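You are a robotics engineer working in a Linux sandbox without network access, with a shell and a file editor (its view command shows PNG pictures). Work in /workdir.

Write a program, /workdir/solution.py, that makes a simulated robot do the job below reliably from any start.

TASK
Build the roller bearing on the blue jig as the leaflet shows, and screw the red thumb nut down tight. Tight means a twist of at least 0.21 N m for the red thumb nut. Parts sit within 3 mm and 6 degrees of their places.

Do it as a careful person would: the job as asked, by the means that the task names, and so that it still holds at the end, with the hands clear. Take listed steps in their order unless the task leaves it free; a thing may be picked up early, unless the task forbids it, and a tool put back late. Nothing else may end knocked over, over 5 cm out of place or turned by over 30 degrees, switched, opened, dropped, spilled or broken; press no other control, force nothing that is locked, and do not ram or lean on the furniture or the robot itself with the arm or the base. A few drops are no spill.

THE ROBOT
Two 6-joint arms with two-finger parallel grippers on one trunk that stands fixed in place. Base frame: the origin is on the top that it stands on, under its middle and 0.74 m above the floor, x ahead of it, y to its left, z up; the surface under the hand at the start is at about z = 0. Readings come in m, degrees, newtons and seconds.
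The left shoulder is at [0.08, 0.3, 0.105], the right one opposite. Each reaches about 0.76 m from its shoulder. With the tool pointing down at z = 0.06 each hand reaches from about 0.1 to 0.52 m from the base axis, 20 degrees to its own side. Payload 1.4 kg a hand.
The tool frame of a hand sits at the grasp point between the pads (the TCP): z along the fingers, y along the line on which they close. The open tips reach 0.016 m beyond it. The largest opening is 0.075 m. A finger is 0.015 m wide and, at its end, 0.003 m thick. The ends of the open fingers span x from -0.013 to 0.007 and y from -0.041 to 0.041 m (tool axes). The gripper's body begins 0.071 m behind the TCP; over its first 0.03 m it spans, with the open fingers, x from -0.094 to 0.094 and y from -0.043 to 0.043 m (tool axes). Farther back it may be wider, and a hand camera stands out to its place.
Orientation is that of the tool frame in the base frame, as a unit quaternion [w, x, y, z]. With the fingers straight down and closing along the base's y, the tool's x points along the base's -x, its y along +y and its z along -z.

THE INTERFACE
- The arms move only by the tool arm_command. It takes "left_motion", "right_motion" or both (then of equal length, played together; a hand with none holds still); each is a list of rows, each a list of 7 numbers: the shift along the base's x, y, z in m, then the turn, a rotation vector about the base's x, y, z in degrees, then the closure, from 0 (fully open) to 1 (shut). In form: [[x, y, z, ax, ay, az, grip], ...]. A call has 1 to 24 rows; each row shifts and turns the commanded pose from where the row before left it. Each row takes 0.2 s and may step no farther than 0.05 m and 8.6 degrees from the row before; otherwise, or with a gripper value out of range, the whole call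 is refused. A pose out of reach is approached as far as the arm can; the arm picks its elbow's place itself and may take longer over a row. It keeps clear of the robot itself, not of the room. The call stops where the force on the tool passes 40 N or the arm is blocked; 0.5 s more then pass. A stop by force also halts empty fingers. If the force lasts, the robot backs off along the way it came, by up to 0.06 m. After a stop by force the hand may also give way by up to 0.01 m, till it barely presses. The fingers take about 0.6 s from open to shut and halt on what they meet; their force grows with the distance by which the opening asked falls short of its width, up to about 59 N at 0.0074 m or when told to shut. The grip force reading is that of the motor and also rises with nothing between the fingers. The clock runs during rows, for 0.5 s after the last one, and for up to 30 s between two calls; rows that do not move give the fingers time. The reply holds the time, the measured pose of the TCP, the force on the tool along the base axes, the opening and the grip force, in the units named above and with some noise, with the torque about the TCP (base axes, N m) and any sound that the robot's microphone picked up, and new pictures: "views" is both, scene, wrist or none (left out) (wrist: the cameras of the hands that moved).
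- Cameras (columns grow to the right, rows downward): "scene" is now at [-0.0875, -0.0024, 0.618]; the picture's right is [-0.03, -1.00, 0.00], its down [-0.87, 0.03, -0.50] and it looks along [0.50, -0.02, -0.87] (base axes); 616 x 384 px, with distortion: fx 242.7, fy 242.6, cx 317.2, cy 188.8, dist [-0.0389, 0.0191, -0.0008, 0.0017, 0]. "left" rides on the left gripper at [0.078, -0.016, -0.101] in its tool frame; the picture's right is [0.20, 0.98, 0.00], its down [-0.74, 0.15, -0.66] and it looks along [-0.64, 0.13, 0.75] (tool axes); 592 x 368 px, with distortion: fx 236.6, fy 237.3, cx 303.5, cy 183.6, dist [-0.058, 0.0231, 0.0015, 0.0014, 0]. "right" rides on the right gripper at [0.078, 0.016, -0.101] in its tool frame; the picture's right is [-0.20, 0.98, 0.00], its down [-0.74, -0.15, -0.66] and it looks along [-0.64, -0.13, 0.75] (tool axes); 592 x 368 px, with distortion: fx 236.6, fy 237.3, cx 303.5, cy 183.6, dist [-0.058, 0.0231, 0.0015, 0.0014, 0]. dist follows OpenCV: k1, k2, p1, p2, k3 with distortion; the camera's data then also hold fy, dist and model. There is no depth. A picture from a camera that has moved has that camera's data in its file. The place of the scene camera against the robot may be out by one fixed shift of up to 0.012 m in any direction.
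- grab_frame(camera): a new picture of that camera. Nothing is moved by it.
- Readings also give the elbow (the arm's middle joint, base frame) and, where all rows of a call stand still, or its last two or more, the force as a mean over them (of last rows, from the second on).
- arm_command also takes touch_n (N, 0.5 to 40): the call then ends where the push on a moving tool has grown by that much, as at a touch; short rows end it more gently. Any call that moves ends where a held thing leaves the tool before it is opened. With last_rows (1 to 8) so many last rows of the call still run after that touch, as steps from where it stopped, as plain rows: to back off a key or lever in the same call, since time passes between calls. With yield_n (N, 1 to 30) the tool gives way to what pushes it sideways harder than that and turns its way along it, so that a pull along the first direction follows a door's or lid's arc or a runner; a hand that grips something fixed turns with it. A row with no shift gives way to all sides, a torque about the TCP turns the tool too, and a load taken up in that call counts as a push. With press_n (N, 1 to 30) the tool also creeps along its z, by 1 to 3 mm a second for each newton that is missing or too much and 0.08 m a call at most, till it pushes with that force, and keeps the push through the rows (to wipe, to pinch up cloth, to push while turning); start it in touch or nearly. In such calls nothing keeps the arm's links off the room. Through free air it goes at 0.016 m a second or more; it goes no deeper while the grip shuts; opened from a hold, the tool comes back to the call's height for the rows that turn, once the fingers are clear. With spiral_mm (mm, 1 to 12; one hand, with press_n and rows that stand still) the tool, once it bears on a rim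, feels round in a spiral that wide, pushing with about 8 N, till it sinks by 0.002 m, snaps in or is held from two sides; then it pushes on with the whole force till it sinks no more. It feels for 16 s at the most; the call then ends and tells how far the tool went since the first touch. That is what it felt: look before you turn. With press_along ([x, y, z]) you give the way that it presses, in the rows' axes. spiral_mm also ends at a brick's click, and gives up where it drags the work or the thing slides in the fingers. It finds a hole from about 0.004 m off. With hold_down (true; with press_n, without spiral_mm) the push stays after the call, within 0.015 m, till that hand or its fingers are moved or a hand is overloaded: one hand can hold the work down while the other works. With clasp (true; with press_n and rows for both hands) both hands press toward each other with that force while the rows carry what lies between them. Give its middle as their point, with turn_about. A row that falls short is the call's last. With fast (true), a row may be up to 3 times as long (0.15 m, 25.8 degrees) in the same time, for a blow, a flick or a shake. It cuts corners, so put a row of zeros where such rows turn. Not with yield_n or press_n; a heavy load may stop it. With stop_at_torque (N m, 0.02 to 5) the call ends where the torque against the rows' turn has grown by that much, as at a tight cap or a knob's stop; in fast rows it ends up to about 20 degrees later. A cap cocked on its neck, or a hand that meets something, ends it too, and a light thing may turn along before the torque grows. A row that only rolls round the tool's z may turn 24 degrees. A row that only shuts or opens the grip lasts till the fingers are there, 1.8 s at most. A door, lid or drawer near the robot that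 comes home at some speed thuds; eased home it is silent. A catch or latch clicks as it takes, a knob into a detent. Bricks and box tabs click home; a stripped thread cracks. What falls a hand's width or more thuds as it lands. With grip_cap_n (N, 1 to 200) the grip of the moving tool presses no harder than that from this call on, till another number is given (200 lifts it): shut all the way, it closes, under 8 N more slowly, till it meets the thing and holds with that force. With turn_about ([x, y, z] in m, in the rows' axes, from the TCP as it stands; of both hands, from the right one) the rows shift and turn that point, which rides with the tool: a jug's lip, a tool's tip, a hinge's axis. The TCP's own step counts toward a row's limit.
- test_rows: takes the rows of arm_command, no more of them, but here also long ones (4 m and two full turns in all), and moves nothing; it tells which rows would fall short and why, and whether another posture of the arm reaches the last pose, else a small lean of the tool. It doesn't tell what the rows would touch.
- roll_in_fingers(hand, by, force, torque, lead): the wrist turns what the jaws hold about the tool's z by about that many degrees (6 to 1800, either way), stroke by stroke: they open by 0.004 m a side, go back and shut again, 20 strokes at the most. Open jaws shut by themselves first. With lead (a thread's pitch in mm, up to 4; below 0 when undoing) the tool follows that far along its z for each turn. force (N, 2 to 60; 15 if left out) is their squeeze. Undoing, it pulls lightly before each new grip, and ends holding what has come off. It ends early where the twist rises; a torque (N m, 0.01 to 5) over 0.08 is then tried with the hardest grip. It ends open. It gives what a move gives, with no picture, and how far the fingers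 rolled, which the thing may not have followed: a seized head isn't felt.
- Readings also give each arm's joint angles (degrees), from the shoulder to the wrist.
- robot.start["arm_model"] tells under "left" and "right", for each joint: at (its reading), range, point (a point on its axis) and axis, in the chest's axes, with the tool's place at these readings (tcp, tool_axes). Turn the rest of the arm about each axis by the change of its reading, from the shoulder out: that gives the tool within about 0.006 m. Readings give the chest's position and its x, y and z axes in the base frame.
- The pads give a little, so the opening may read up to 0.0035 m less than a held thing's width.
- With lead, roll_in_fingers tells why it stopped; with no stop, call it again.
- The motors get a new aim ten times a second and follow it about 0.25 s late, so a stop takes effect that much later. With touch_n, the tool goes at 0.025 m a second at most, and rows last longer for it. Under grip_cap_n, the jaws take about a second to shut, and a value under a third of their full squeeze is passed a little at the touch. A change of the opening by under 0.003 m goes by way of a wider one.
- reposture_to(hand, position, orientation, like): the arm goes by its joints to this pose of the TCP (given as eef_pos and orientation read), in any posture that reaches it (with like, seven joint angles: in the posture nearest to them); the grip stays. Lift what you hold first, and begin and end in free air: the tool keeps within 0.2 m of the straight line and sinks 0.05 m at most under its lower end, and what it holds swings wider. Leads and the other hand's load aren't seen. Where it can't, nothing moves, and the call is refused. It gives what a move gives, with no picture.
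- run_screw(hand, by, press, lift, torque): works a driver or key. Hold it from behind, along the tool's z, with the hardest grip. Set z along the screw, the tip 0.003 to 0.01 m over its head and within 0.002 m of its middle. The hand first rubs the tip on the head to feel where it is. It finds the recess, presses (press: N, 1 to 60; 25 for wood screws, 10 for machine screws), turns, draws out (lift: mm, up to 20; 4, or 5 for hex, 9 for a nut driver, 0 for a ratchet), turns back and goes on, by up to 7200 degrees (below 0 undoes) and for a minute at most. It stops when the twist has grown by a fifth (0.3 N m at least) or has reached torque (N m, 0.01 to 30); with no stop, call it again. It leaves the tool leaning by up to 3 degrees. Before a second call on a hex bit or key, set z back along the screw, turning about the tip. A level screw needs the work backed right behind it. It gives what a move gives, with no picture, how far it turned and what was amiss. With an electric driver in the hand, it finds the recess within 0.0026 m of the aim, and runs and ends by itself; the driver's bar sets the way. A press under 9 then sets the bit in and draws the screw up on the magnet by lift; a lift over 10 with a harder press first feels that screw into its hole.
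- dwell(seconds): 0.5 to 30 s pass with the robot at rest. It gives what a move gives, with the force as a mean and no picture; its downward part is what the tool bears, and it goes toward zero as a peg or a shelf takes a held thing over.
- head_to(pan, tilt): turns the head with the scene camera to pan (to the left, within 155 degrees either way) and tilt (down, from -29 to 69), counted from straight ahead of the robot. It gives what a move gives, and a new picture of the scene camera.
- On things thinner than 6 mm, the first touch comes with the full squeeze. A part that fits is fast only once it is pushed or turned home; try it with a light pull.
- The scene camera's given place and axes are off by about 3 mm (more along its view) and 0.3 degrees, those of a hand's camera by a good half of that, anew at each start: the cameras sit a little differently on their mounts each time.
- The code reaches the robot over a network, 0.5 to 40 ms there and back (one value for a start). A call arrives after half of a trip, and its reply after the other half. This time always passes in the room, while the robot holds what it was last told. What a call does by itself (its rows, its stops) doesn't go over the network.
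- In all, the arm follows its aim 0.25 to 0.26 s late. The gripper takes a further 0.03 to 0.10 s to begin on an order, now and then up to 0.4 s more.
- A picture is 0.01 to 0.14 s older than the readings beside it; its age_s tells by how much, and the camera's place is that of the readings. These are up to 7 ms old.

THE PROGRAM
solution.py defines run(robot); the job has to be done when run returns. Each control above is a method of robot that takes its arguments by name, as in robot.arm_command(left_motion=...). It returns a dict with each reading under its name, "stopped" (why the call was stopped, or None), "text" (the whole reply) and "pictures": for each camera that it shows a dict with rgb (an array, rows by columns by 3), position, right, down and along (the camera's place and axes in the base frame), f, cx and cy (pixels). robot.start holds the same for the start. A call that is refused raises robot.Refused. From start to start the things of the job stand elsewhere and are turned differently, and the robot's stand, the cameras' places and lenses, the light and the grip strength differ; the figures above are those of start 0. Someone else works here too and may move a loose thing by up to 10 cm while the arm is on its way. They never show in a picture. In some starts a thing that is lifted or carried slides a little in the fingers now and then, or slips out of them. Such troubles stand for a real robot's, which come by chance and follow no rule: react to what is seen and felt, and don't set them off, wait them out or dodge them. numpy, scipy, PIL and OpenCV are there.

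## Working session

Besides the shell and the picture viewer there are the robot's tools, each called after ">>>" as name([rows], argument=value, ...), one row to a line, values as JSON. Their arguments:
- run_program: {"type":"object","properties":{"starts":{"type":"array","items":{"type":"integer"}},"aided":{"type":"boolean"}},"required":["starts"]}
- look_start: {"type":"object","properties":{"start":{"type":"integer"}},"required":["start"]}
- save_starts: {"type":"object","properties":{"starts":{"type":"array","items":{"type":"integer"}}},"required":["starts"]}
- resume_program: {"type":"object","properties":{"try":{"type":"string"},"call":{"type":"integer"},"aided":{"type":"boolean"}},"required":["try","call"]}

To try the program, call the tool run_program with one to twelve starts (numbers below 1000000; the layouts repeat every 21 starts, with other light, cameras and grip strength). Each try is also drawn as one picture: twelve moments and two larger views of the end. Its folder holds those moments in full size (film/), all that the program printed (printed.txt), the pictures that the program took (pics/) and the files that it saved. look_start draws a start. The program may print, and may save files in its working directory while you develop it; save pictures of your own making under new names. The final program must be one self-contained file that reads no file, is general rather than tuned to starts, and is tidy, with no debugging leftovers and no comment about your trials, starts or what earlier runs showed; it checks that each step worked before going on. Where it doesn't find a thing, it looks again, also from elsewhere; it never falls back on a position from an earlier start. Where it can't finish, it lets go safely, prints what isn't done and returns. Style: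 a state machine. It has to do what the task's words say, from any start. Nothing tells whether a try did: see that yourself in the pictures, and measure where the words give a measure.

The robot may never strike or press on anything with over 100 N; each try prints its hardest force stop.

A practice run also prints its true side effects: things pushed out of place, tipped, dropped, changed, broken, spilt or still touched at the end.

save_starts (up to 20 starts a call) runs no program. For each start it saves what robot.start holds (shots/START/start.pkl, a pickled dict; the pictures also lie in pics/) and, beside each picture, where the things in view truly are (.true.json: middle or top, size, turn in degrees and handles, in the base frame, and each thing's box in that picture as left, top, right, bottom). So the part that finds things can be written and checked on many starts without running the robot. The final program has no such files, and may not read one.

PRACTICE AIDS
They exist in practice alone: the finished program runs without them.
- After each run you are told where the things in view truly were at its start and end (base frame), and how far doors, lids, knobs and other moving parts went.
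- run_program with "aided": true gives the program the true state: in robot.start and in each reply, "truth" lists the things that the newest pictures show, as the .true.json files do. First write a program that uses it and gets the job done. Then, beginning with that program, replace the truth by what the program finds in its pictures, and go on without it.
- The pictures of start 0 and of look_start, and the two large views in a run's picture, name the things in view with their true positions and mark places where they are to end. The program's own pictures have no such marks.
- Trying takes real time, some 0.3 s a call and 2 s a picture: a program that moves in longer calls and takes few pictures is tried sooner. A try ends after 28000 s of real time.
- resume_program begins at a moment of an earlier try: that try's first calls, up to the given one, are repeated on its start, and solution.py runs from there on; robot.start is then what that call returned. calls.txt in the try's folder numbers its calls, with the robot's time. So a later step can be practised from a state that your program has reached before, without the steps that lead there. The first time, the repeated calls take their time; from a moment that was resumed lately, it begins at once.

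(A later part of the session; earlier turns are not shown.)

```bash
cd /workdir && ls -la . src exp runs && wc -l src/*.py && cat src/a_kin.py src/b_view.py src/c_fit.py
```

```text
.:
total 92
drwxr-xr-x  9 agent agent  4096 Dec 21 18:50 .
drwxr-xr-x 22 root  root   4096 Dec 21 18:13 ..
-rw-r--r--  1 agent agent  1494 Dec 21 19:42 dev.py
drwxr-xr-x  2 agent agent  4096 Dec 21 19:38 exp
-rw-r--r--  1 agent agent   744 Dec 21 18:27 mont.py
drwxr-xr-x  2 agent agent  4096 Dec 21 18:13 pics
drwxr-xr-x 15 agent agent  4096 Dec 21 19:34 runs
drwxr-xr-x 30 agent agent  4096 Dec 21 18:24 shots
-rw-r--r--  1 agent agent 46274 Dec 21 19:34 solution.py
drwxr-xr-x  2 agent agent  4096 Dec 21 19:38 src
drwxr-xr-x  3 agent agent  4096 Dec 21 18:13 start0
drwxr-xr-x  2 agent agent  4096 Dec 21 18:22 v

exp:
total 61788
drwxr-xr-x 2 agent agent     4096 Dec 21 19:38 .
drwxr-xr-x 9 agent agent     4096 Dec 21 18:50 ..
-rw-r--r-- 1 agent agent   239536 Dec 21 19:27 C.pkl
-rw-r--r-- 1 agent agent 31526469 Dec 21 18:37 D.pkl
-rw-r--r-- 1 agent agent 31401798 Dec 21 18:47 P.pkl
-rw-r--r-- 1 agent agent     2416 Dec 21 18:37 an1.py
-rw-r--r-- 1 agent agent     1800 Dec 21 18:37 an2.py
-rw-r--r-- 1 agent agent     1842 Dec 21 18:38 an3.py
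-rw-r--r-- 1 agent agent     1221 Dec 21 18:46 an4.py
-rw-r--r-- 1 agent agent     3128 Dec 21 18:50 an5.py
-rw-r--r-- 1 agent agent     2558 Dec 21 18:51 an6.py
-rw-r--r-- 1 agent agent     1045 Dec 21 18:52 an7.py
-rw-r--r-- 1 agent agent     1806 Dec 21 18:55 an8.py
-rw-r--r-- 1 agent agent     1729 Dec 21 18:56 an9.py
-rw-r--r-- 1 agent agent     2050 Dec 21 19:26 c1.py
-rw-r--r-- 1 agent agent      752 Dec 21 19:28 c2.py
-rw-r--r-- 1 agent agent      824 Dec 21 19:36 d1.py
-rw-r--r-- 1 agent agent     2717 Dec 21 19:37 d2.py
-rw-r--r-- 1 agent agent     1367 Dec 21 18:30 e1.py
-rw-r--r-- 1 agent agent     1842 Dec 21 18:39 e2.py
-rw-r--r-- 1 agent agent     2315 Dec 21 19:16 e3.py
-rw-r--r-- 1 agent agent     1021 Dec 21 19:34 e4.py
-rw-r--r-- 1 agent agent     4113 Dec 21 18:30 lib0.py
-rw-r--r-- 1 agent agent      755 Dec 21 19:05 t1.py
-rw-r--r-- 1 agent agent      357 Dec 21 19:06 t2.py
-rw-r--r-- 1 agent agent     1132 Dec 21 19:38 t3.py

runs:
total 60
drwxr-xr-x 15 agent agent 4096 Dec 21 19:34 .
drwxr-xr-x  9 agent agent 4096 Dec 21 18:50 ..
drwxr-xr-x  3 agent agent 4096 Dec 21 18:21 002_start1
drwxr-xr-x  4 agent agent 4096 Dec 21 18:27 004_start0
drwxr-xr-x  4 agent agent 4096 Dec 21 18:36 005_start0
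drwxr-xr-x  4 agent agent 4096 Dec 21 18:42 006_start0
drwxr-xr-x  4 agent agent 4096 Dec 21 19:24 007_start1
drwxr-xr-x  4 agent agent 4096 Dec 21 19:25 007_start13
drwxr-xr-x  4 agent agent 4096 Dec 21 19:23 007_start2
drwxr-xr-x  4 agent agent 4096 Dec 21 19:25 007_start4
drwxr-xr-x  4 agent agent 4096 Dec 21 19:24 007_start8
drwxr-xr-x  4 agent agent 4096 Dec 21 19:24 007_start9
drwxr-xr-x  4 agent agent 4096 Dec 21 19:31 008_start1
drwxr-xr-x  4 agent agent 4096 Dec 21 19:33 009_start1
drwxr-xr-x  4 agent agent 4096 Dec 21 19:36 010_start1

src:
total 80
drwxr-xr-x 2 agent agent 4096 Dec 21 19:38 .
drwxr-xr-x 9 agent agent 4096 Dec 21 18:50 ..
-rw-r--r-- 1 agent agent 6735 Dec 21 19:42 a_kin.py
-rw-r--r-- 1 agent agent 3786 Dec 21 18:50 b_view.py
-rw-r--r-- 1 agent agent 7555 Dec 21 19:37 c_fit.py
-rw-r--r-- 1 agent agent 7657 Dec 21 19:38 d_shapes.py
-rw-r--r-- 1 agent agent 5129 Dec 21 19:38 e_survey.py
-rw-r--r-- 1 agent agent 1766 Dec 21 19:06 f_body.py
-rw-r--r-- 1 agent agent 5181 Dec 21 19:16 g_space.py
-rw-r--r-- 1 agent agent 6083 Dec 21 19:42 h_arm.py
-rw-r--r-- 1 agent agent 5091 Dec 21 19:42 i_calib.py
-rw-r--r-- 1 agent agent 4860 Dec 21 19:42 j_parts.py
  197 src/a_kin.py
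   76 src/b_view.py
  161 src/c_fit.py
  173 src/d_shapes.py
  107 src/e_survey.py
   40 src/f_body.py
  104 src/g_space.py
  130 src/h_arm.py
  123 src/i_calib.py
   98 src/j_parts.py
 1209 total
"""Build the roller bearing on the blue jig and screw the red thumb nut tight.

The head camera finds the parts; the hand cameras measure each of them, the
part in the fingers and the jig from close by.  The job is a state machine
(class Job).  Lengths are in m and angles in radians unless a name says else.
"""
from dataclasses import dataclass

import cv2
import numpy as np
from scipy import ndimage
from scipy.spatial.transform import Rotation

MM = 1e-3
DEG = np.pi / 180
UP = np.array([0.0, 0.0, 1.0])

# --------------------------------------------------------------------------
# Poses and kinematics
# --------------------------------------------------------------------------


def rot_x(a):
    c, s = np.cos(a), np.sin(a)
    return np.array([[1, 0, 0], [0, c, -s], [0, s, c]])


def rot_y(a):
    c, s = np.cos(a), np.sin(a)
    return np.array([[c, 0, s], [0, 1, 0], [-s, 0, c]])


def rot_z(a):
    c, s = np.cos(a), np.sin(a)
    return np.array([[c, -s, 0], [s, c, 0], [0, 0, 1]])


def rot_vec(v):
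    return cv2.Rodrigues(np.asarray(v, float))[0]


def vec_of(rot):
    return Rotation.from_matrix(rot).as_rotvec()


def wrap(a, period=2 * np.pi):
    return (a + period / 2) % period - period / 2


def unit(v):
    return v / (np.linalg.norm(v, axis=-1, keepdims=True) + 1e-12)


def heading(a):
    return np.array([np.cos(a), np.sin(a), 0.0])


def flat_distance(a, b):
    return float(np.hypot(a[0] - b[0], a[1] - b[1]))


class Pose:
    """A frame: its origin p and its axes, the columns of R."""

    def __init__(self, p=(0, 0, 0), R=None):
        self.p = np.array(p, float)
        self.R = np.eye(3) if R is None else R

    def __matmul__(self, other):
        return Pose(self.p + self.R @ other.p, self.R @ other.R)

    def inv(self):
        return Pose(-self.R.T @ self.p, self.R.T)

    def to_world(self, points):
        return points @ self.R.T + self.p

    def to_local(self, points):
        return (points - self.p) @ self.R

    def shifted(self, step):
        return Pose(self.p + step, self.R)

    def nudged(self, twist):
        """Shifted by twist[:3] and turned about its origin by twist[3:]."""
        return Pose(self.p + twist[:3], rot_vec(twist[3:]) @ self.R)

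    def twist_to(self, other):
        return np.r_[other.p - self.p, vec_of(other.R @ self.R.T)]

    @property
    def yaw(self):
        return float(np.arctan2(self.R[1, 0], self.R[0, 0]))

    @property
    def tilt(self):
        return float(np.arccos(np.clip(self.R[2, 2], -1, 1)))


FINGERS_DOWN = np.diag([-1.0, 1.0, -1.0])
FLANGE_TO_TOOL = np.array([[0, 0, 1.0], [0, 1, 0], [-1, 0, 0]])
WRIST_TO_TCP = np.array([0.044, 0.0, 0.1663])
SIDE = {"left": 1, "right": -1}
UPPER_ARM, FOREARM, WRIST_LINK = 0.264, np.array([0.245, 0.0, 0.06]), 0.074


def tool_axes(yaw, pitch=0.0, roll=0.0):
    """Fingers down, the camera looking along yaw; pitch tips them that way."""
    return rot_z(yaw) @ rot_y(-pitch) @ rot_x(roll) @ FINGERS_DOWN


def arm_base(hand):
    return np.array([0.06, 0.3 * SIDE[hand], 0.105])


def arm_chain(hand, q):
    """The tool's pose and the places of shoulder, elbow and both wrist joints."""
    R = rot_z(q[0])
    shoulder = arm_base(hand) + R[:, 0] * 0.02
    R = R @ rot_y(q[1])
    elbow = shoulder + R[:, 2] * UPPER_ARM
    R = R @ rot_y(q[2])
    wrist = elbow + R @ FOREARM
    R = R @ rot_y(q[3])
    swivel = wrist + R[:, 0] * WRIST_LINK
    R = R @ rot_z(q[4]) @ rot_x(q[5]) @ FLANGE_TO_TOOL
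    return Pose(swivel + R @ WRIST_TO_TCP, R), (shoulder, elbow, wrist, swivel)


def forward(hand, q):
    return arm_chain(hand, q)[0]


def inverse(hand, tool):
    """The elbow-up joint angles for a pose of the tool; None if it is too far."""
    w = tool.p - tool.R @ WRIST_TO_TCP - arm_base(hand)
    swing = np.arctan2(w[1], w[0])
    m = rot_z(-swing) @ tool.R @ FLANGE_TO_TOOL.T
    dip = np.arctan2(-m[2, 0], m[0, 0])
    r = np.hypot(w[0], w[1]) - 0.02 - WRIST_LINK * np.cos(dip)
    z = w[2] + WRIST_LINK * np.sin(dip)
    d = np.hypot(r, z)
    c = (UPPER_ARM ** 2 + d * d - FOREARM @ FOREARM) / (2 * UPPER_ARM * d)
    if abs(c) > 1:
        return None
    lean = np.arctan2(r, z) - np.arccos(c)
    rise = np.arctan2(z - UPPER_ARM * np.cos(lean), r - UPPER_ARM * np.sin(lean))
    bend = np.arctan2(FOREARM[2], FOREARM[0]) - rise - lean
    return np.array([swing, lean, bend, dip - lean - bend,
                     np.arcsin(np.clip(m[1, 0], -1, 1)), np.arctan2(-m[1, 2], m[1, 1])])


def joint_twists(hand, q, point):
    """How each joint (a column) shifts a point that rides on the tool, and turns the tool."""
    tool, (shoulder, elbow, wrist, swivel) = arm_chain(hand, q)
    across = heading(q[0] + np.pi / 2)
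    axes = np.array([UP, across, across, across, np.cross(unit(swivel - wrist), across), tool.R[:, 2]])
    places = np.array([arm_base(hand), shoulder, elbow, wrist, swivel, swivel])
    return np.vstack([np.cross(axes, point - places).T, axes.T])


def weight_torques(hand, q, load=0.0):
    """Roughly what the links' weight and a load in the fingers put on each joint, in N m."""
    tool, (shoulder, elbow, wrist, swivel) = arm_chain(hand, q)
    lumps = np.array([(shoulder + elbow) / 2, (elbow + wrist) / 2, (wrist + swivel) / 2,
                      swivel + tool.R @ [0.01, 0, 0.06], tool.p])
    carried = np.triu(np.ones((6, 5)), -1)
    carried[5, 3] = 1
    weights = carried * [1.4, 1.0, 0.45, 1.2, load] * 9.81
    twists = joint_twists(hand, q, np.zeros(3))
    return -(weights * (twists[2][:, None] + np.cross(twists[3:].T[:, None], lumps)[..., 2])).sum(1)


def joints_of_reply(hand, reply):
    """The joint angles that agree best with all of an arm's rounded readings."""
    a, s, turn = reply[hand + "_joint angles"], SIDE[hand], reply[hand + "_orientation"]
    q = np.array([-s * a[0], a[1], a[3] - 90, a[4], s * (a[5] - 90), -s * a[6]]) * DEG
    told = Pose(reply[hand + "_eef_pos"], Rotation.from_quat([*turn[1:], turn[0]]).as_matrix())
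    tool = forward(hand, q)
    slope = np.vstack([joint_twists(hand, q, tool.p), np.eye(6)])
    miss = np.r_[tool.twist_to(told), np.zeros(6)]
    weight = 1 / np.repeat([0.1 * MM, 0.05 * DEG, 0.035 * DEG, 0.035 * DEG], 3)
    return q + np.linalg.lstsq(slope * weight[:, None], miss * weight, rcond=None)[0]


def reading_of_joints(hand, q):
    s, d = SIDE[hand], q / DEG
    return [float(v) for v in (-s * d[0], d[1], 0, d[2] + 90, d[3], 90 + s * d[4], -s * d[5])]


JOINT_LOW = np.array([-140, -60, -70, -88, -88, -118]) * DEG
JOINT_HIGH = np.array([140, 110, 85, 88, 88, 118]) * DEG


def joint_room(q):
    """How far the nearest joint is from its end; below zero past it."""
    return -1.0 if q is None else float(np.minimum(q - JOINT_LOW, JOINT_HIGH - q).min())


# --------------------------------------------------------------------------
# Pictures
# --------------------------------------------------------------------------

BENCH_GREEN = np.array([0.50, 0.66, 0.555])


class View:
    """A picture with its camera; colours are balanced on the green bench."""

    def __init__(self, picture, pose=None):
        self.focal = np.array([picture["f"], picture.get("fy", picture["f"])])
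        self.middle = np.array([picture["cx"], picture["cy"]])
        self.dist = np.array(picture.get("dist", np.zeros(5)), float)
        axes = np.array([picture["right"], picture["down"], picture["along"]]).T
        self.told = Pose(picture["position"], Rotation.from_matrix(axes).as_matrix())
        self.pose = pose or self.told
        self.raw = np.asarray(picture["rgb"], np.float32) / 255
        self.height, self.width = self.raw.shape[:2]
        self.hidden = np.zeros((self.height, self.width), np.uint8)
        self.rgb = self.raw

    def bench_colour(self):
        """The commonest greenish colour where the picture shows the bench's plane."""
        v, u = np.mgrid[2:self.height:4, 2:self.width:4].reshape(2, -1)
        rays = self.rays(np.c_[u, v])
        colours = self.raw[v, u][(rays[:, 2] < -0.5 * np.linalg.norm(rays, axis=1))] + 0.01
        ratio = np.log(colours[:, 1:2] / colours[:, ::2])
        green = (ratio.sum(1) > 0.2) & (ratio.min(1) > -0.02) & (ratio.max(1) < 0.7)
        green &= (colours[:, 1] > 0.2) & (colours[:, 1] < 0.97)
        return np.median(colours[green], axis=0) if green.sum() > 200 else None

    def balance(self, bench):
        self.rgb = self.raw * (BENCH_GREEN / bench).astype(np.float32)
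        return self

    def project(self, points, pose=None):
        c = (pose or self.pose).to_local(points)
        depth = np.maximum(c[..., 2], 1e-3)
        x, y = c[..., 0] / depth, c[..., 1] / depth
        k1, k2, p1, p2, k3 = self.dist
        r = np.minimum(x * x + y * y, 4.0)
        g = 1 + r * (k1 + r * (k2 + r * k3))
        return np.stack([x * g + 2 * p1 * x * y + p2 * (r + 2 * x * x),
                         y * g + 2 * p2 * x * y + p1 * (r + 2 * y * y)], -1) * self.focal + self.middle

    def rays(self, pixels):
        seen = (np.asarray(pixels, float) - self.middle) / self.focal
        true = cv2.undistortPoints(seen.reshape(-1, 1, 2), np.eye(3), self.dist).reshape(-1, 2)
        return np.c_[true, np.ones(len(true))] @ self.pose.R.T

    def on_plane(self, pixels, z):
        rays = self.rays(pixels)
        return self.pose.p + rays * ((z - self.pose.p[2]) / np.minimum(rays[:, 2], -1e-6))[:, None]

    def shows(self, pixels, margin=2):
        """Which pixels lie in the picture and are not covered by the robot."""
        u, v = pixels[..., 0], pixels[..., 1]
        inside = (u >= margin) & (u < self.width - 1 - margin) & (v >= margin) & (v < self.height - 1 - margin)
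        u, v = np.where(inside, u + 0.5, 0).astype(int), np.where(inside, v + 0.5, 0).astype(int)
        return inside & (self.hidden[v, u] == 0)

    def sample(self, pixels, smooth=False):
        """The colours at pixels, an array of rows by columns by 2."""
        return cv2.remap(self.rgb, pixels.astype(np.float32), None,
                         cv2.INTER_CUBIC if smooth else cv2.INTER_LINEAR, borderMode=cv2.BORDER_REPLICATE)

    def hide(self, corners, margin=2):
        """Mark the convex body with these corners as covering the picture."""
        corners = corners[self.pose.to_local(corners)[:, 2] > 0.01]
        if len(corners) >= 3:
            hull = cv2.convexHull(np.clip(self.project(corners), -3000, 3000).round().astype(np.int32))
            cv2.fillConvexPoly(self.hidden, hull, 1)
            cv2.polylines(self.hidden, [hull], True, 1, 2 * margin + 1)


# --------------------------------------------------------------------------
# Fitting outlines to pictures
# --------------------------------------------------------------------------


class Outline:
    """Edge points of a body, the way along the edge and out of it at each, and a
    cue: the colour weights by which the inside should exceed the outside."""

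    def __init__(self, points, along, out, cue):
        self.points = np.asarray(points, float).reshape(-1, 3)
        self.along, self.out, self.cue = (np.broadcast_to(a, self.points.shape) for a in (along, out, cue))

    def fields(self):
        return self.points, self.along, self.out, self.cue

    def __add__(self, other):
        return joined([self, other])

    def __getitem__(self, keep):
        return Outline(*(a[keep] for a in self.fields()))

    def __len__(self):
        return len(self.points)

    def moved(self, pose):
        return Outline(pose.to_world(self.points), self.along @ pose.R.T, self.out @ pose.R.T, self.cue)


def joined(outlines):
    return Outline(*(np.vstack(parts) for parts in zip(*(outline.fields() for outline in outlines))))


def circle_edge(radius, z, cue, count, bore=False, start=0.0, span=2 * np.pi):
    a = start + (np.arange(count) + 0.5) * span / count
    out = np.c_[np.cos(a), np.sin(a), 0 * a]
    return Outline(out * radius + UP * z, np.cross(UP, out), -out if bore else out, cue)


def line_edge(a, b, out, cue, count):
    a, b = np.array(a, float), np.array(b, float)
    return Outline(a + np.outer((np.arange(count) + 0.5) / count, b - a), unit(b - a), np.array(out, float), cue)


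def behind(points, eye, tube, margin=0.0):
    """Which points a tube (bore, radius, foot, top) about the z axis hides from the eye."""
    bore, radius, foot, top = tube
    d = eye - points
    dz = np.where(np.abs(d[:, 2]) < 1e-9, 1e-9, d[:, 2])
    ends = np.sort(np.c_[foot - margin - points[:, 2], top + margin - points[:, 2]] / dz[:, None], axis=1).clip(0, 1)
    nearest = -(points[:, :2] * d[:, :2]).sum(1) / ((d[:, :2] ** 2).sum(1) + 1e-12)
    steps = np.c_[ends, np.clip(nearest, ends[:, 0], ends[:, 1])]
    r = np.linalg.norm(points[:, None, :2] + steps[..., None] * d[:, None, :2], axis=2)
    return (ends[:, 1] > ends[:, 0]) & (r[:, 2] < radius + margin) & (r.max(1) > bore - margin)


def in_picture(view, edges):
    """Pixels and outward normals of edges that are given in the base frame."""
    pixels = view.project(edges.points)
    along = unit(view.project(edges.points + 1e-4 * edges.along) - pixels)
    normal = np.c_[along[:, 1], -along[:, 0]]
    out = view.project(edges.points + 1e-4 * edges.out) - pixels
    return pixels, normal * np.where((normal * out).sum(1) < 0, -1, 1)[:, None]


def edge_steps(view, pixels, normal, cue, reach):
    """Where along each normal the cued colour step lies, and how strong it is."""
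    pitch = 0.25
    along = np.arange(-reach - 1, reach + 1.01, pitch)
    level = (view.sample(pixels[:, None] + normal[:, None] * along[None, :, None], True) * cue[:, None]).sum(2)
    step, along = level[:, :-6] - level[:, 6:], along[3:-3]
    peak = (step[:, 1:-1] >= step[:, :-2]) & (step[:, 1:-1] > step[:, 2:])
    k = (np.where(peak, step[:, 1:-1], 0) * (1 - 0.4 * (along[1:-1] / reach) ** 2)).argmax(1) + 1
    rows = np.arange(len(k))
    a, b, c = step[rows, k - 1], step[rows, k], step[rows, k + 1]
    shift = np.clip((a - c) / np.minimum(2 * (a - 2 * b + c), -1e-9), -1, 1)
    return along[k] + pitch * shift, np.where(peak[rows, k - 1], b, 0)


FAINT_STEP, CLEAR_STEP = 0.025, 0.10


def match_scores(view, edges, shifts, gap=1.2):
    """How well edges in the base frame match the picture after each of the shifts."""
    normal = in_picture(view, edges)[1] * gap
    pixels = view.project(edges.points[None] + shifts[:, None])
    step = ((view.sample(pixels - normal) - view.sample(pixels + normal)) * edges.cue).sum(2)
    seen = view.shows(pixels)
    return (np.tanh(step / CLEAR_STEP) * seen).sum(1) / np.maximum(seen.sum(1), 0.5 * len(edges))


def grid_shifts(radius, pitch, a=(1.0, 0, 0), b=(0, 1.0, 0)):
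    steps = np.arange(-np.ceil(radius / pitch), np.ceil(radius / pitch) + 1) * pitch
    i, j = (g.ravel() for g in np.meshgrid(steps, steps))
    keep = np.hypot(i, j) <= radius + 0.5 * pitch
    return np.outer(i[keep], a) + np.outer(j[keep], b)


class Fit:
    """A body's pose as one picture shows it; support is the share of its visible
    edges that were found, information the weight of the twist about pivot."""

    def __init__(self, pose, support=0.0, count=0, information=None, edges=None):
        self.pose, self.support, self.count, self.information, self.edges = pose, support, count, information, edges


def fit_outline(view, shape, pose, spread, search=0.0, prior=None, pivot=None, covers=(), reaches=(3, 2, 1.5, 1.5)):
    """Fit shape (eye -> Outline, in the body's frame) to a view, starting at pose.

    spread holds the doubt about the prior pose (shift, then turn about pivot, in
    the base frame, or a matrix whose columns are the doubtful twists); search
    is how far to look sideways first; covers are (pose, tube) that hide edges.
    """
    prior = prior or pose
    pivot = Pose(prior.p if pivot is None else pivot)
    spread = np.diag(spread) if np.ndim(spread) == 1 else spread

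    def edges_at(body):
        edges = shape(body.to_local(view.pose.p)).moved(body)
        for frame, tube in covers:
            edges = edges[~behind(frame.to_local(edges.points), frame.to_local(view.pose.p), tube, 1.5 * MM)]
        return edges

    def body_at(twist):
        return pivot.nudged(twist) @ pivot.inv() @ prior

    edges = edges_at(pose)
    if len(edges) < 6:
        return Fit(pose)
    if search:
        pixel = np.linalg.norm(edges.points.mean(0) - view.pose.p) / view.focal[0]
        shifts = grid_shifts(search, max(pixel, search / 25))
        scores = match_scores(view, edges[::1 + len(edges) // 150], shifts)
        pose = pose.shifted(shifts[np.argmax(scores - 0.1 * (shifts ** 2).sum(1) / search ** 2)])
    x = np.linalg.lstsq(spread, pivot.twist_to(pose @ prior.inv() @ pivot), rcond=1e-6)[0]
    for reach in reaches:
        body = body_at(spread @ x)
        edges = edges_at(body)
        if len(edges) >= 6:
            pixels, normal = in_picture(view, edges)
            seen = view.shows(pixels)
            edges, pixels, normal = edges[seen], pixels[seen], normal[seen]
        if len(edges) < 6:
            return Fit(pose)
        offset, strength = edge_steps(view, pixels, normal, edges.cue, reach)
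        trust = np.clip((strength - FAINT_STEP) / (CLEAR_STEP - FAINT_STEP), 0, 1)
        lever = edges.points - (pivot.p + (spread @ x)[:3])
        pull = np.stack([((view.project(edges.points + 1e-5 * e) - pixels) * normal).sum(1) / 1e-5 for e in np.eye(3)], 1)
        slope = np.c_[pull, np.cross(lever, pull)]
        jacobian, step = slope @ spread, np.zeros(len(x))
        noise = 0.25 * np.sqrt(max(1.0, len(edges) / 30))
        for width in (reach, reach / 2, 0.5, 0.4):
            weight = trust / (1 + ((offset - jacobian @ step) / width) ** 2) / noise ** 2
            step = np.linalg.solve(jacobian.T @ (weight[:, None] * jacobian) + np.eye(len(x)),
                                   jacobian.T @ (weight * offset) - x)
        x = x + step
    found = (strength > FAINT_STEP) & (np.abs(offset - jacobian @ step) < 0.8)
    return Fit(body_at(spread @ x), float(found.mean()), int(found.sum()),
               slope.T @ (weight[:, None] * slope), edges)
```

```bash
cd /workdir && cat src/d_shapes.py src/e_survey.py
```

```text
# --------------------------------------------------------------------------
# What the things look like.  Each frame has its origin in the middle of the
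# thing's foot; a tube is (bore, radius, foot, top).
# --------------------------------------------------------------------------

STEEL = np.array([1.0, -0.9, 0.5])
DARK = np.array([-0.3, -0.4, -0.3])
BLACK = np.array([0.5, -1.4, 0.5])
BLUE = np.array([-0.1, -0.9, 1.0])
BRASS = np.array([0.8, 0.1, -0.9])
RED = np.array([0.6, -0.6, 0.0])
PAPER = np.array([0.8, -0.5, 0.3])

PLATE_HALF, PLATE_TOP = 70 * MM, 12 * MM
POST = (0.0, 21.9 * MM, PLATE_TOP, 56.5 * MM)
STUD = (0.0, 4 * MM, POST[3], 81 * MM)
TRAY_HALF, TRAY_PITCH, TRAY_HOLE = np.array([66, 87]) * MM, 42 * MM, 7.7 * MM
LEAFLET_HALF, LEAFLET_SLANT, LEAFLET_LEAN, LEAFLET_DEPTH = 0.217, 0.31, 30 * DEG, 0.19
POCKETS = 12
POCKET_STEP = 2 * np.pi / POCKETS
PITCH_RADIUS, POCKET_RADIUS = 36.75 * MM, 8.4 * MM
CAGE_BASE = (33.2 * MM, 41.5 * MM, 0.0, 5 * MM)
CAGE_TOP = 26 * MM


def unhidden(edges, eye, tubes):
    for tube in tubes:
        edges = edges[~behind(edges.points, eye, tube, -0.5 * MM)]
    return edges


def near_half(radius, z, cue, count, eye, far=False, bore=False, span=0.85):
    """The arc of a circle that is turned toward the eye, or the rest of it."""
    half = np.arccos(min(radius / max(np.hypot(eye[0], eye[1]), 1e-6), 1.0))
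    half = (np.pi - half if far else half) * span
    return circle_edge(radius, z, cue, count, bore, np.arctan2(eye[1], eye[0]) + far * np.pi - half, 2 * half)


def flanks(radius, foot, top, cue, count, eye):
    """The two lines along which a cylinder's side turns away from the eye."""
    half = np.arccos(min(radius / max(np.hypot(eye[0], eye[1]), 1e-6), 1.0))
    a, b = (heading(np.arctan2(eye[1], eye[0]) + s * half) for s in (-1, 1))
    return (line_edge(a * radius + UP * foot, a * radius + UP * top, a, cue, count)
            + line_edge(b * radius + UP * foot, b * radius + UP * top, b, cue, count))


def slab_shape(half, cue, eye):
    edges = []
    for k in range(4):
        out, side = heading(k * np.pi / 2), heading((k + 1) * np.pi / 2) * (half[1 - k % 2] - 5 * MM)
        near = eye @ out > half[k % 2]
        middle = out * (half[k % 2] - 0.4 * MM) + UP * 0.9 * MM if near else out * half[k % 2] + UP * (PLATE_TOP - 0.5 * MM)
        edges.append(line_edge(middle - side, middle + side, out, cue, 30))
    return joined(edges)


def plate_shape(eye):
    return unhidden(slab_shape([PLATE_HALF] * 2, BLUE, eye), eye, [(0.0, POST[1] + 3 * MM, 0.0, POST[3] + 3 * MM)])


def jig_shape(eye):
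    post = (near_half(POST[1] - 0.4 * MM, POST[3] - 1.6 * MM, DARK, 24, eye, far=True)
            + flanks(POST[1], POST[2] + 8 * MM, POST[3] - 3 * MM, DARK, 8, eye))
    return plate_shape(eye) + post[~behind(post.points, eye, STUD, 1.5 * MM)]


def tray_shape(eye):
    hole = circle_edge(TRAY_HOLE, PLATE_TOP, np.array([0.7, 0.3, 0.0]), 12, bore=True)
    holes = [hole.moved(Pose(np.array([i, j, 0]) * TRAY_PITCH)) for i in (-1, 0, 1) for j in (-1.5, -0.5, 0.5, 1.5)]
    return joined(holes)


def leaflet_corners():
    rise = np.array([np.sin(LEAFLET_LEAN), 0, np.cos(LEAFLET_LEAN)]) * LEAFLET_SLANT
    left, right = np.array([0, LEAFLET_HALF, 0]), np.array([0, -LEAFLET_HALF, 0])
    return np.array([left, right, right + rise, left + rise, left + [LEAFLET_DEPTH, 0, 0], right + [LEAFLET_DEPTH, 0, 0]])


def leaflet_shape(eye):
    left, right, top_right, top_left = leaflet_corners()[:4]
    return (line_edge(left, right, (-1, 0, 0), PAPER, 40)
            + line_edge(right, (right + top_right) / 2, (0, -1, 0), PAPER, 12)
            + line_edge(left, (left + top_left) / 2, (0, 1, 0), PAPER, 12))


def finger_shape(opening):
    edges = []
    for s in (1, -1):
        def at(x, y, z):
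            return np.array([x * MM, s * (opening / 2 + y * MM), z * MM])
        edges += [line_edge(at(-8.8, 0, 12), at(-24.5, 0, -8), (0, -s, 0), DARK, 14),
                  line_edge(at(6.33, 3.36, 10), at(6.33, 6.55, -8), (0, s, 0), DARK, 14),
                  line_edge(at(5.58, 0.8, 16), at(5.58, 1.8, 16), UP, DARK, 3)]
    return joined(edges)


FINGER_SECTIONS = np.array([(16.5, -3, 6, 2.5), (11, -10, 6.5, 3.3), (-12, -28, 7, 7), (-52, -52, 9, 24), (-71, -62, 9, 24)]) * MM


def finger_blocks(opening):
    """The corners of the convex pieces of both fingers, in the tool's frame."""
    return [np.array([(x, s * (opening / 2 + y), z) for z, x0, x1, thick in FINGER_SECTIONS[k:k + 2]
                      for x in (x0, x1) for y in (0, thick)])
            for s in (1, -1) for k in range(len(FINGER_SECTIONS) - 1)]


def block(x, y, z):
    return np.array([(a, b, c) for a in x for b in y for c in z], float)


HAND_BODY = block((-0.094, 0.012), (-0.066, 0.066), (-0.13, -0.066))


def in_cage(points):
    r = np.hypot(points[..., 0], points[..., 1])
    turn = wrap(np.arctan2(points[..., 1], points[..., 0]), POCKET_STEP)
    in_pocket = r * r + PITCH_RADIUS ** 2 - 2 * r * PITCH_RADIUS * np.cos(turn) < POCKET_RADIUS ** 2
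    return (r > CAGE_BASE[0]) & (r < CAGE_BASE[1]) & ((points[..., 2] <= CAGE_BASE[3]) | ~in_pocket)


def prong_corner(radius, sign):
    """A corner of the prong that stands on the x axis."""
    pocket = np.arccos((radius ** 2 + PITCH_RADIUS ** 2 - POCKET_RADIUS ** 2) / (2 * radius * PITCH_RADIUS))
    return radius * heading(sign * (POCKET_STEP / 2 - pocket))


def cage_shape(eye):
    """The cage's outline against what lies behind it; a pocket lies on its x axis."""
    bore, radius, _, floor = CAGE_BASE
    top = UP * CAGE_TOP
    edges = [near_half(radius, 0.0, BRASS, 40, eye), near_half(radius, floor, BRASS, 40, eye, far=True),
             near_half(bore, floor, BRASS, 40, eye, bore=True)]
    for k in range(POCKETS):
        frame = Pose(R=rot_z((k + 0.5) * POCKET_STEP))
        corners = frame.to_world(np.array([prong_corner(r, s) for r in (bore, radius) for s in (-1, 1)]))
        aside = unit(np.cross(UP, corners.mean(0) - eye))
        for s in (-1, 1):
            corner = corners[np.argmax(corners @ aside * s)]
            edges.append(line_edge(corner + UP * (floor + 2 * MM), corner + top, aside * s, BRASS, 7))
        edges.append(line_edge(corners[0] + top, corners[1] + top, -frame.R[:, 0], BRASS, 2))
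        edges.append(line_edge(corners[2] + top, corners[3] + top, frame.R[:, 0], BRASS, 4))
    edges = joined(edges)
    beside = edges.points + 1.5 * MM * edges.out
    levels = (np.linspace(0, CAGE_TOP, 19)[:, None] - beside[:, 2]) / (eye[2] - beside[:, 2])
    return edges[~in_cage(beside + levels[..., None] * (eye - beside)).any(0)]


def inner_ring_shape(eye):
    flange = unhidden(near_half(32.2 * MM, 4.7 * MM, STEEL, 20, eye, span=0.7), eye, [(0, 29.3 * MM, 0, 31 * MM)])
    return flange + circle_edge(28.5 * MM, 30.7 * MM, STEEL, 48) + circle_edge(22.6 * MM, 30.3 * MM, STEEL, 40, bore=True)


def angle_ring_shape(eye):
    return near_half(32.2 * MM, 4.5 * MM, STEEL, 40, eye, span=1.3) + circle_edge(22.5 * MM, 13.5 * MM, STEEL, 40, bore=True)


def outer_ring_shape(eye):
    return circle_edge(49.5 * MM, 35.5 * MM, STEEL, 72) + circle_edge(44.4 * MM, 35 * MM, STEEL, 72, bore=True)


def roller_shape(eye):
    return circle_edge(7.27 * MM, 24.4 * MM, STEEL, 24)


def disc_shape(eye):
    return near_half(27 * MM, 9 * MM, BLACK, 40, eye, far=True, span=1) + near_half(27 * MM, 2 * MM, BLACK, 24, eye)


def nut_shape(eye):
    return (near_half(15.9 * MM, 15.7 * MM, STEEL, 26, eye, far=True, span=1) + flanks(16 * MM, 3 * MM, 14 * MM, RED, 4, eye)
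            + near_half(16 * MM, 0.5 * MM, RED, 16, eye) + circle_edge(4 * MM, 15.8 * MM, -DARK, 12, bore=True))


# --------------------------------------------------------------------------
# Finding things on the bench
# --------------------------------------------------------------------------


def ramp(x, low, high):
    return np.clip((x - low) / (high - low), 0, 1)


class Plan:
    """A view laid flat on the level z, with soft maps of what colour each cell is."""

    def __init__(self, view, z, middle=(0.4, 0.0), half=(0.52, 0.78), cell=2 * MM):
        self.z, self.cell = z, cell
        self.corner = np.array(middle[:2]) - half
        x, y = (self.corner[k] + cell * np.arange(int(2 * half[k] / cell) + 1) for k in (0, 1))
        self.points = np.stack(np.broadcast_arrays(x[:, None], y[None, :], z), -1)
        pixels = view.project(self.points)
        self.seen = view.shows(pixels) & (view.pose.to_local(self.points)[..., 2] > 0.03)
        self.rgb = view.sample(pixels)
        r, g, b = np.moveaxis(np.log(self.rgb + 0.03), -1, 0)
        self.light = self.rgb.mean(2)
        self.green, self.blue, self.warm, self.red = g - (r + b) / 2, b - g, r - b, r - g

    def bench(self):
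        return ramp(self.green, 0.03, 0.12) * ramp(self.warm, 0.3, 0.12) * ramp(self.blue, 0.05, -0.05)

    def kernel(self, inside, reach):
        """A mean over the cells for which inside(x, y) holds."""
        t = np.arange(-int(reach / self.cell) - 1, int(reach / self.cell) + 2) * self.cell
        mask = inside(t[:, None], t[None, :]).astype(np.float32)
        return mask / mask.sum()

    def ring(self, bore, radius):
        return self.kernel(lambda x, y: (np.hypot(x, y) >= bore) & (np.hypot(x, y) <= radius), radius)

    def total(self, layer, kernel):
        return cv2.filter2D((layer * self.seen).astype(np.float32), -1, kernel, borderType=cv2.BORDER_CONSTANT)

    def mean(self, layer, kernel, least=0.5):
        """The mean of layer under the kernel, pulled to zero where too little of it is seen."""
        return self.total(layer, kernel) / np.maximum(self.total(1, kernel), least)

    def peaks(self, score, least, apart, most):
        size = 2 * int(apart / self.cell) + 1
        i, j = np.nonzero((score >= least) & (score == ndimage.maximum_filter(score, size)))
        order = np.argsort(-score[i, j])[:most]
        return [(self.points[a, b] * [1, 1, 0], float(score[a, b])) for a, b in zip(i[order], j[order])]


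ON_BENCH = np.array([10 * MM, 10 * MM, 0.1 * MM, 0.001, 0.001, 0.1])


def find_slab(view, shape, layer_of, radius, turn):
    """The best pose of a coloured plate whose outline repeats after turn."""
    plan = Plan(view, PLATE_TOP, cell=4 * MM)
    layer = layer_of(plan)
    score = plan.mean(layer, plan.ring(0.02, radius)) * (0.3 + plan.mean(plan.bench(), plan.ring(1.5 * radius, 1.8 * radius)))
    best = None
    for place, _ in plan.peaks(score, 0.2, 0.06, 3):
        shifts, tries = grid_shifts(0.024, 2 * MM), []
        for yaw in np.arange(0, turn, 3 * DEG):
            pose = Pose(place, rot_z(yaw))
            scores = match_scores(view, shape(pose.to_local(view.pose.p))[::2].moved(pose), shifts)
            tries.append((scores.max(), yaw, shifts[scores.argmax()]))
        _, yaw, shift = max(tries, key=lambda t: t[0])
        fit = fit_outline(view, shape, Pose(place + shift, rot_z(yaw)), ON_BENCH, reaches=(2, 1.5, 1.5))
        if fit.support > 0.6 and (best is None or fit.count > best.count):
            best = fit
    return best and upright(best.pose)


def upright(pose, z=0.0):
    return Pose([pose.p[0], pose.p[1], z], rot_z(pose.yaw))


def find_jig(view):
    return find_slab(view, jig_shape, lambda p: ramp(p.blue, 0.0, 0.2) * ramp(p.warm, -0.1, -0.3), 0.066, np.pi / 2)


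def find_tray(view):
    return find_slab(view, tray_shape, lambda p: ramp(p.warm, 0.3, 0.6) * ramp(p.red, 0.0, 0.15), 0.066, np.pi)


def find_leaflet(view, jig):
    """The leaflet's pose: its foot is a long border between bench and paper that faces the jig."""
    plan = Plan(view, 0.0, cell=6 * MM)
    bench = plan.bench()
    paper = ramp(plan.green, 0.12, 0.05) * ramp(plan.light, 0.4, 0.55)
    best = (0.0, None)
    for yaw in np.arange(-120, 120, 3) * DEG:
        def band(near, far, inner, outer):
            def inside(x, y):
                ahead, aside = x * np.cos(yaw) + y * np.sin(yaw), np.abs(y * np.cos(yaw) - x * np.sin(yaw))
                return (ahead >= near) & (ahead <= far) & (aside >= inner) & (aside <= outer)
            return plan.kernel(inside, outer + 0.02)
        score = (plan.mean(paper, band(0.003, 0.03, 0, LEAFLET_HALF)) * plan.mean(bench, band(-0.03, -0.003, 0, LEAFLET_HALF))
                 * (1 - 0.5 * plan.mean(paper, band(0.003, 0.03, LEAFLET_HALF + 0.01, LEAFLET_HALF + 0.05), 0.1)))
        offset = plan.points - jig.p
        score *= (offset @ heading(yaw) > 0.08) & (np.linalg.norm(offset, axis=2) < 0.4)
        if score.max() > best[0]:
            best = (score.max(), Pose(plan.points[np.unravel_index(score.argmax(), score.shape)], rot_z(yaw)))
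    if best[0] < 0.3:
        return None
    return upright(fit_outline(view, leaflet_shape, best[1], ON_BENCH * [2, 2, 1, 1, 1, 1], search=0.03).pose)
```

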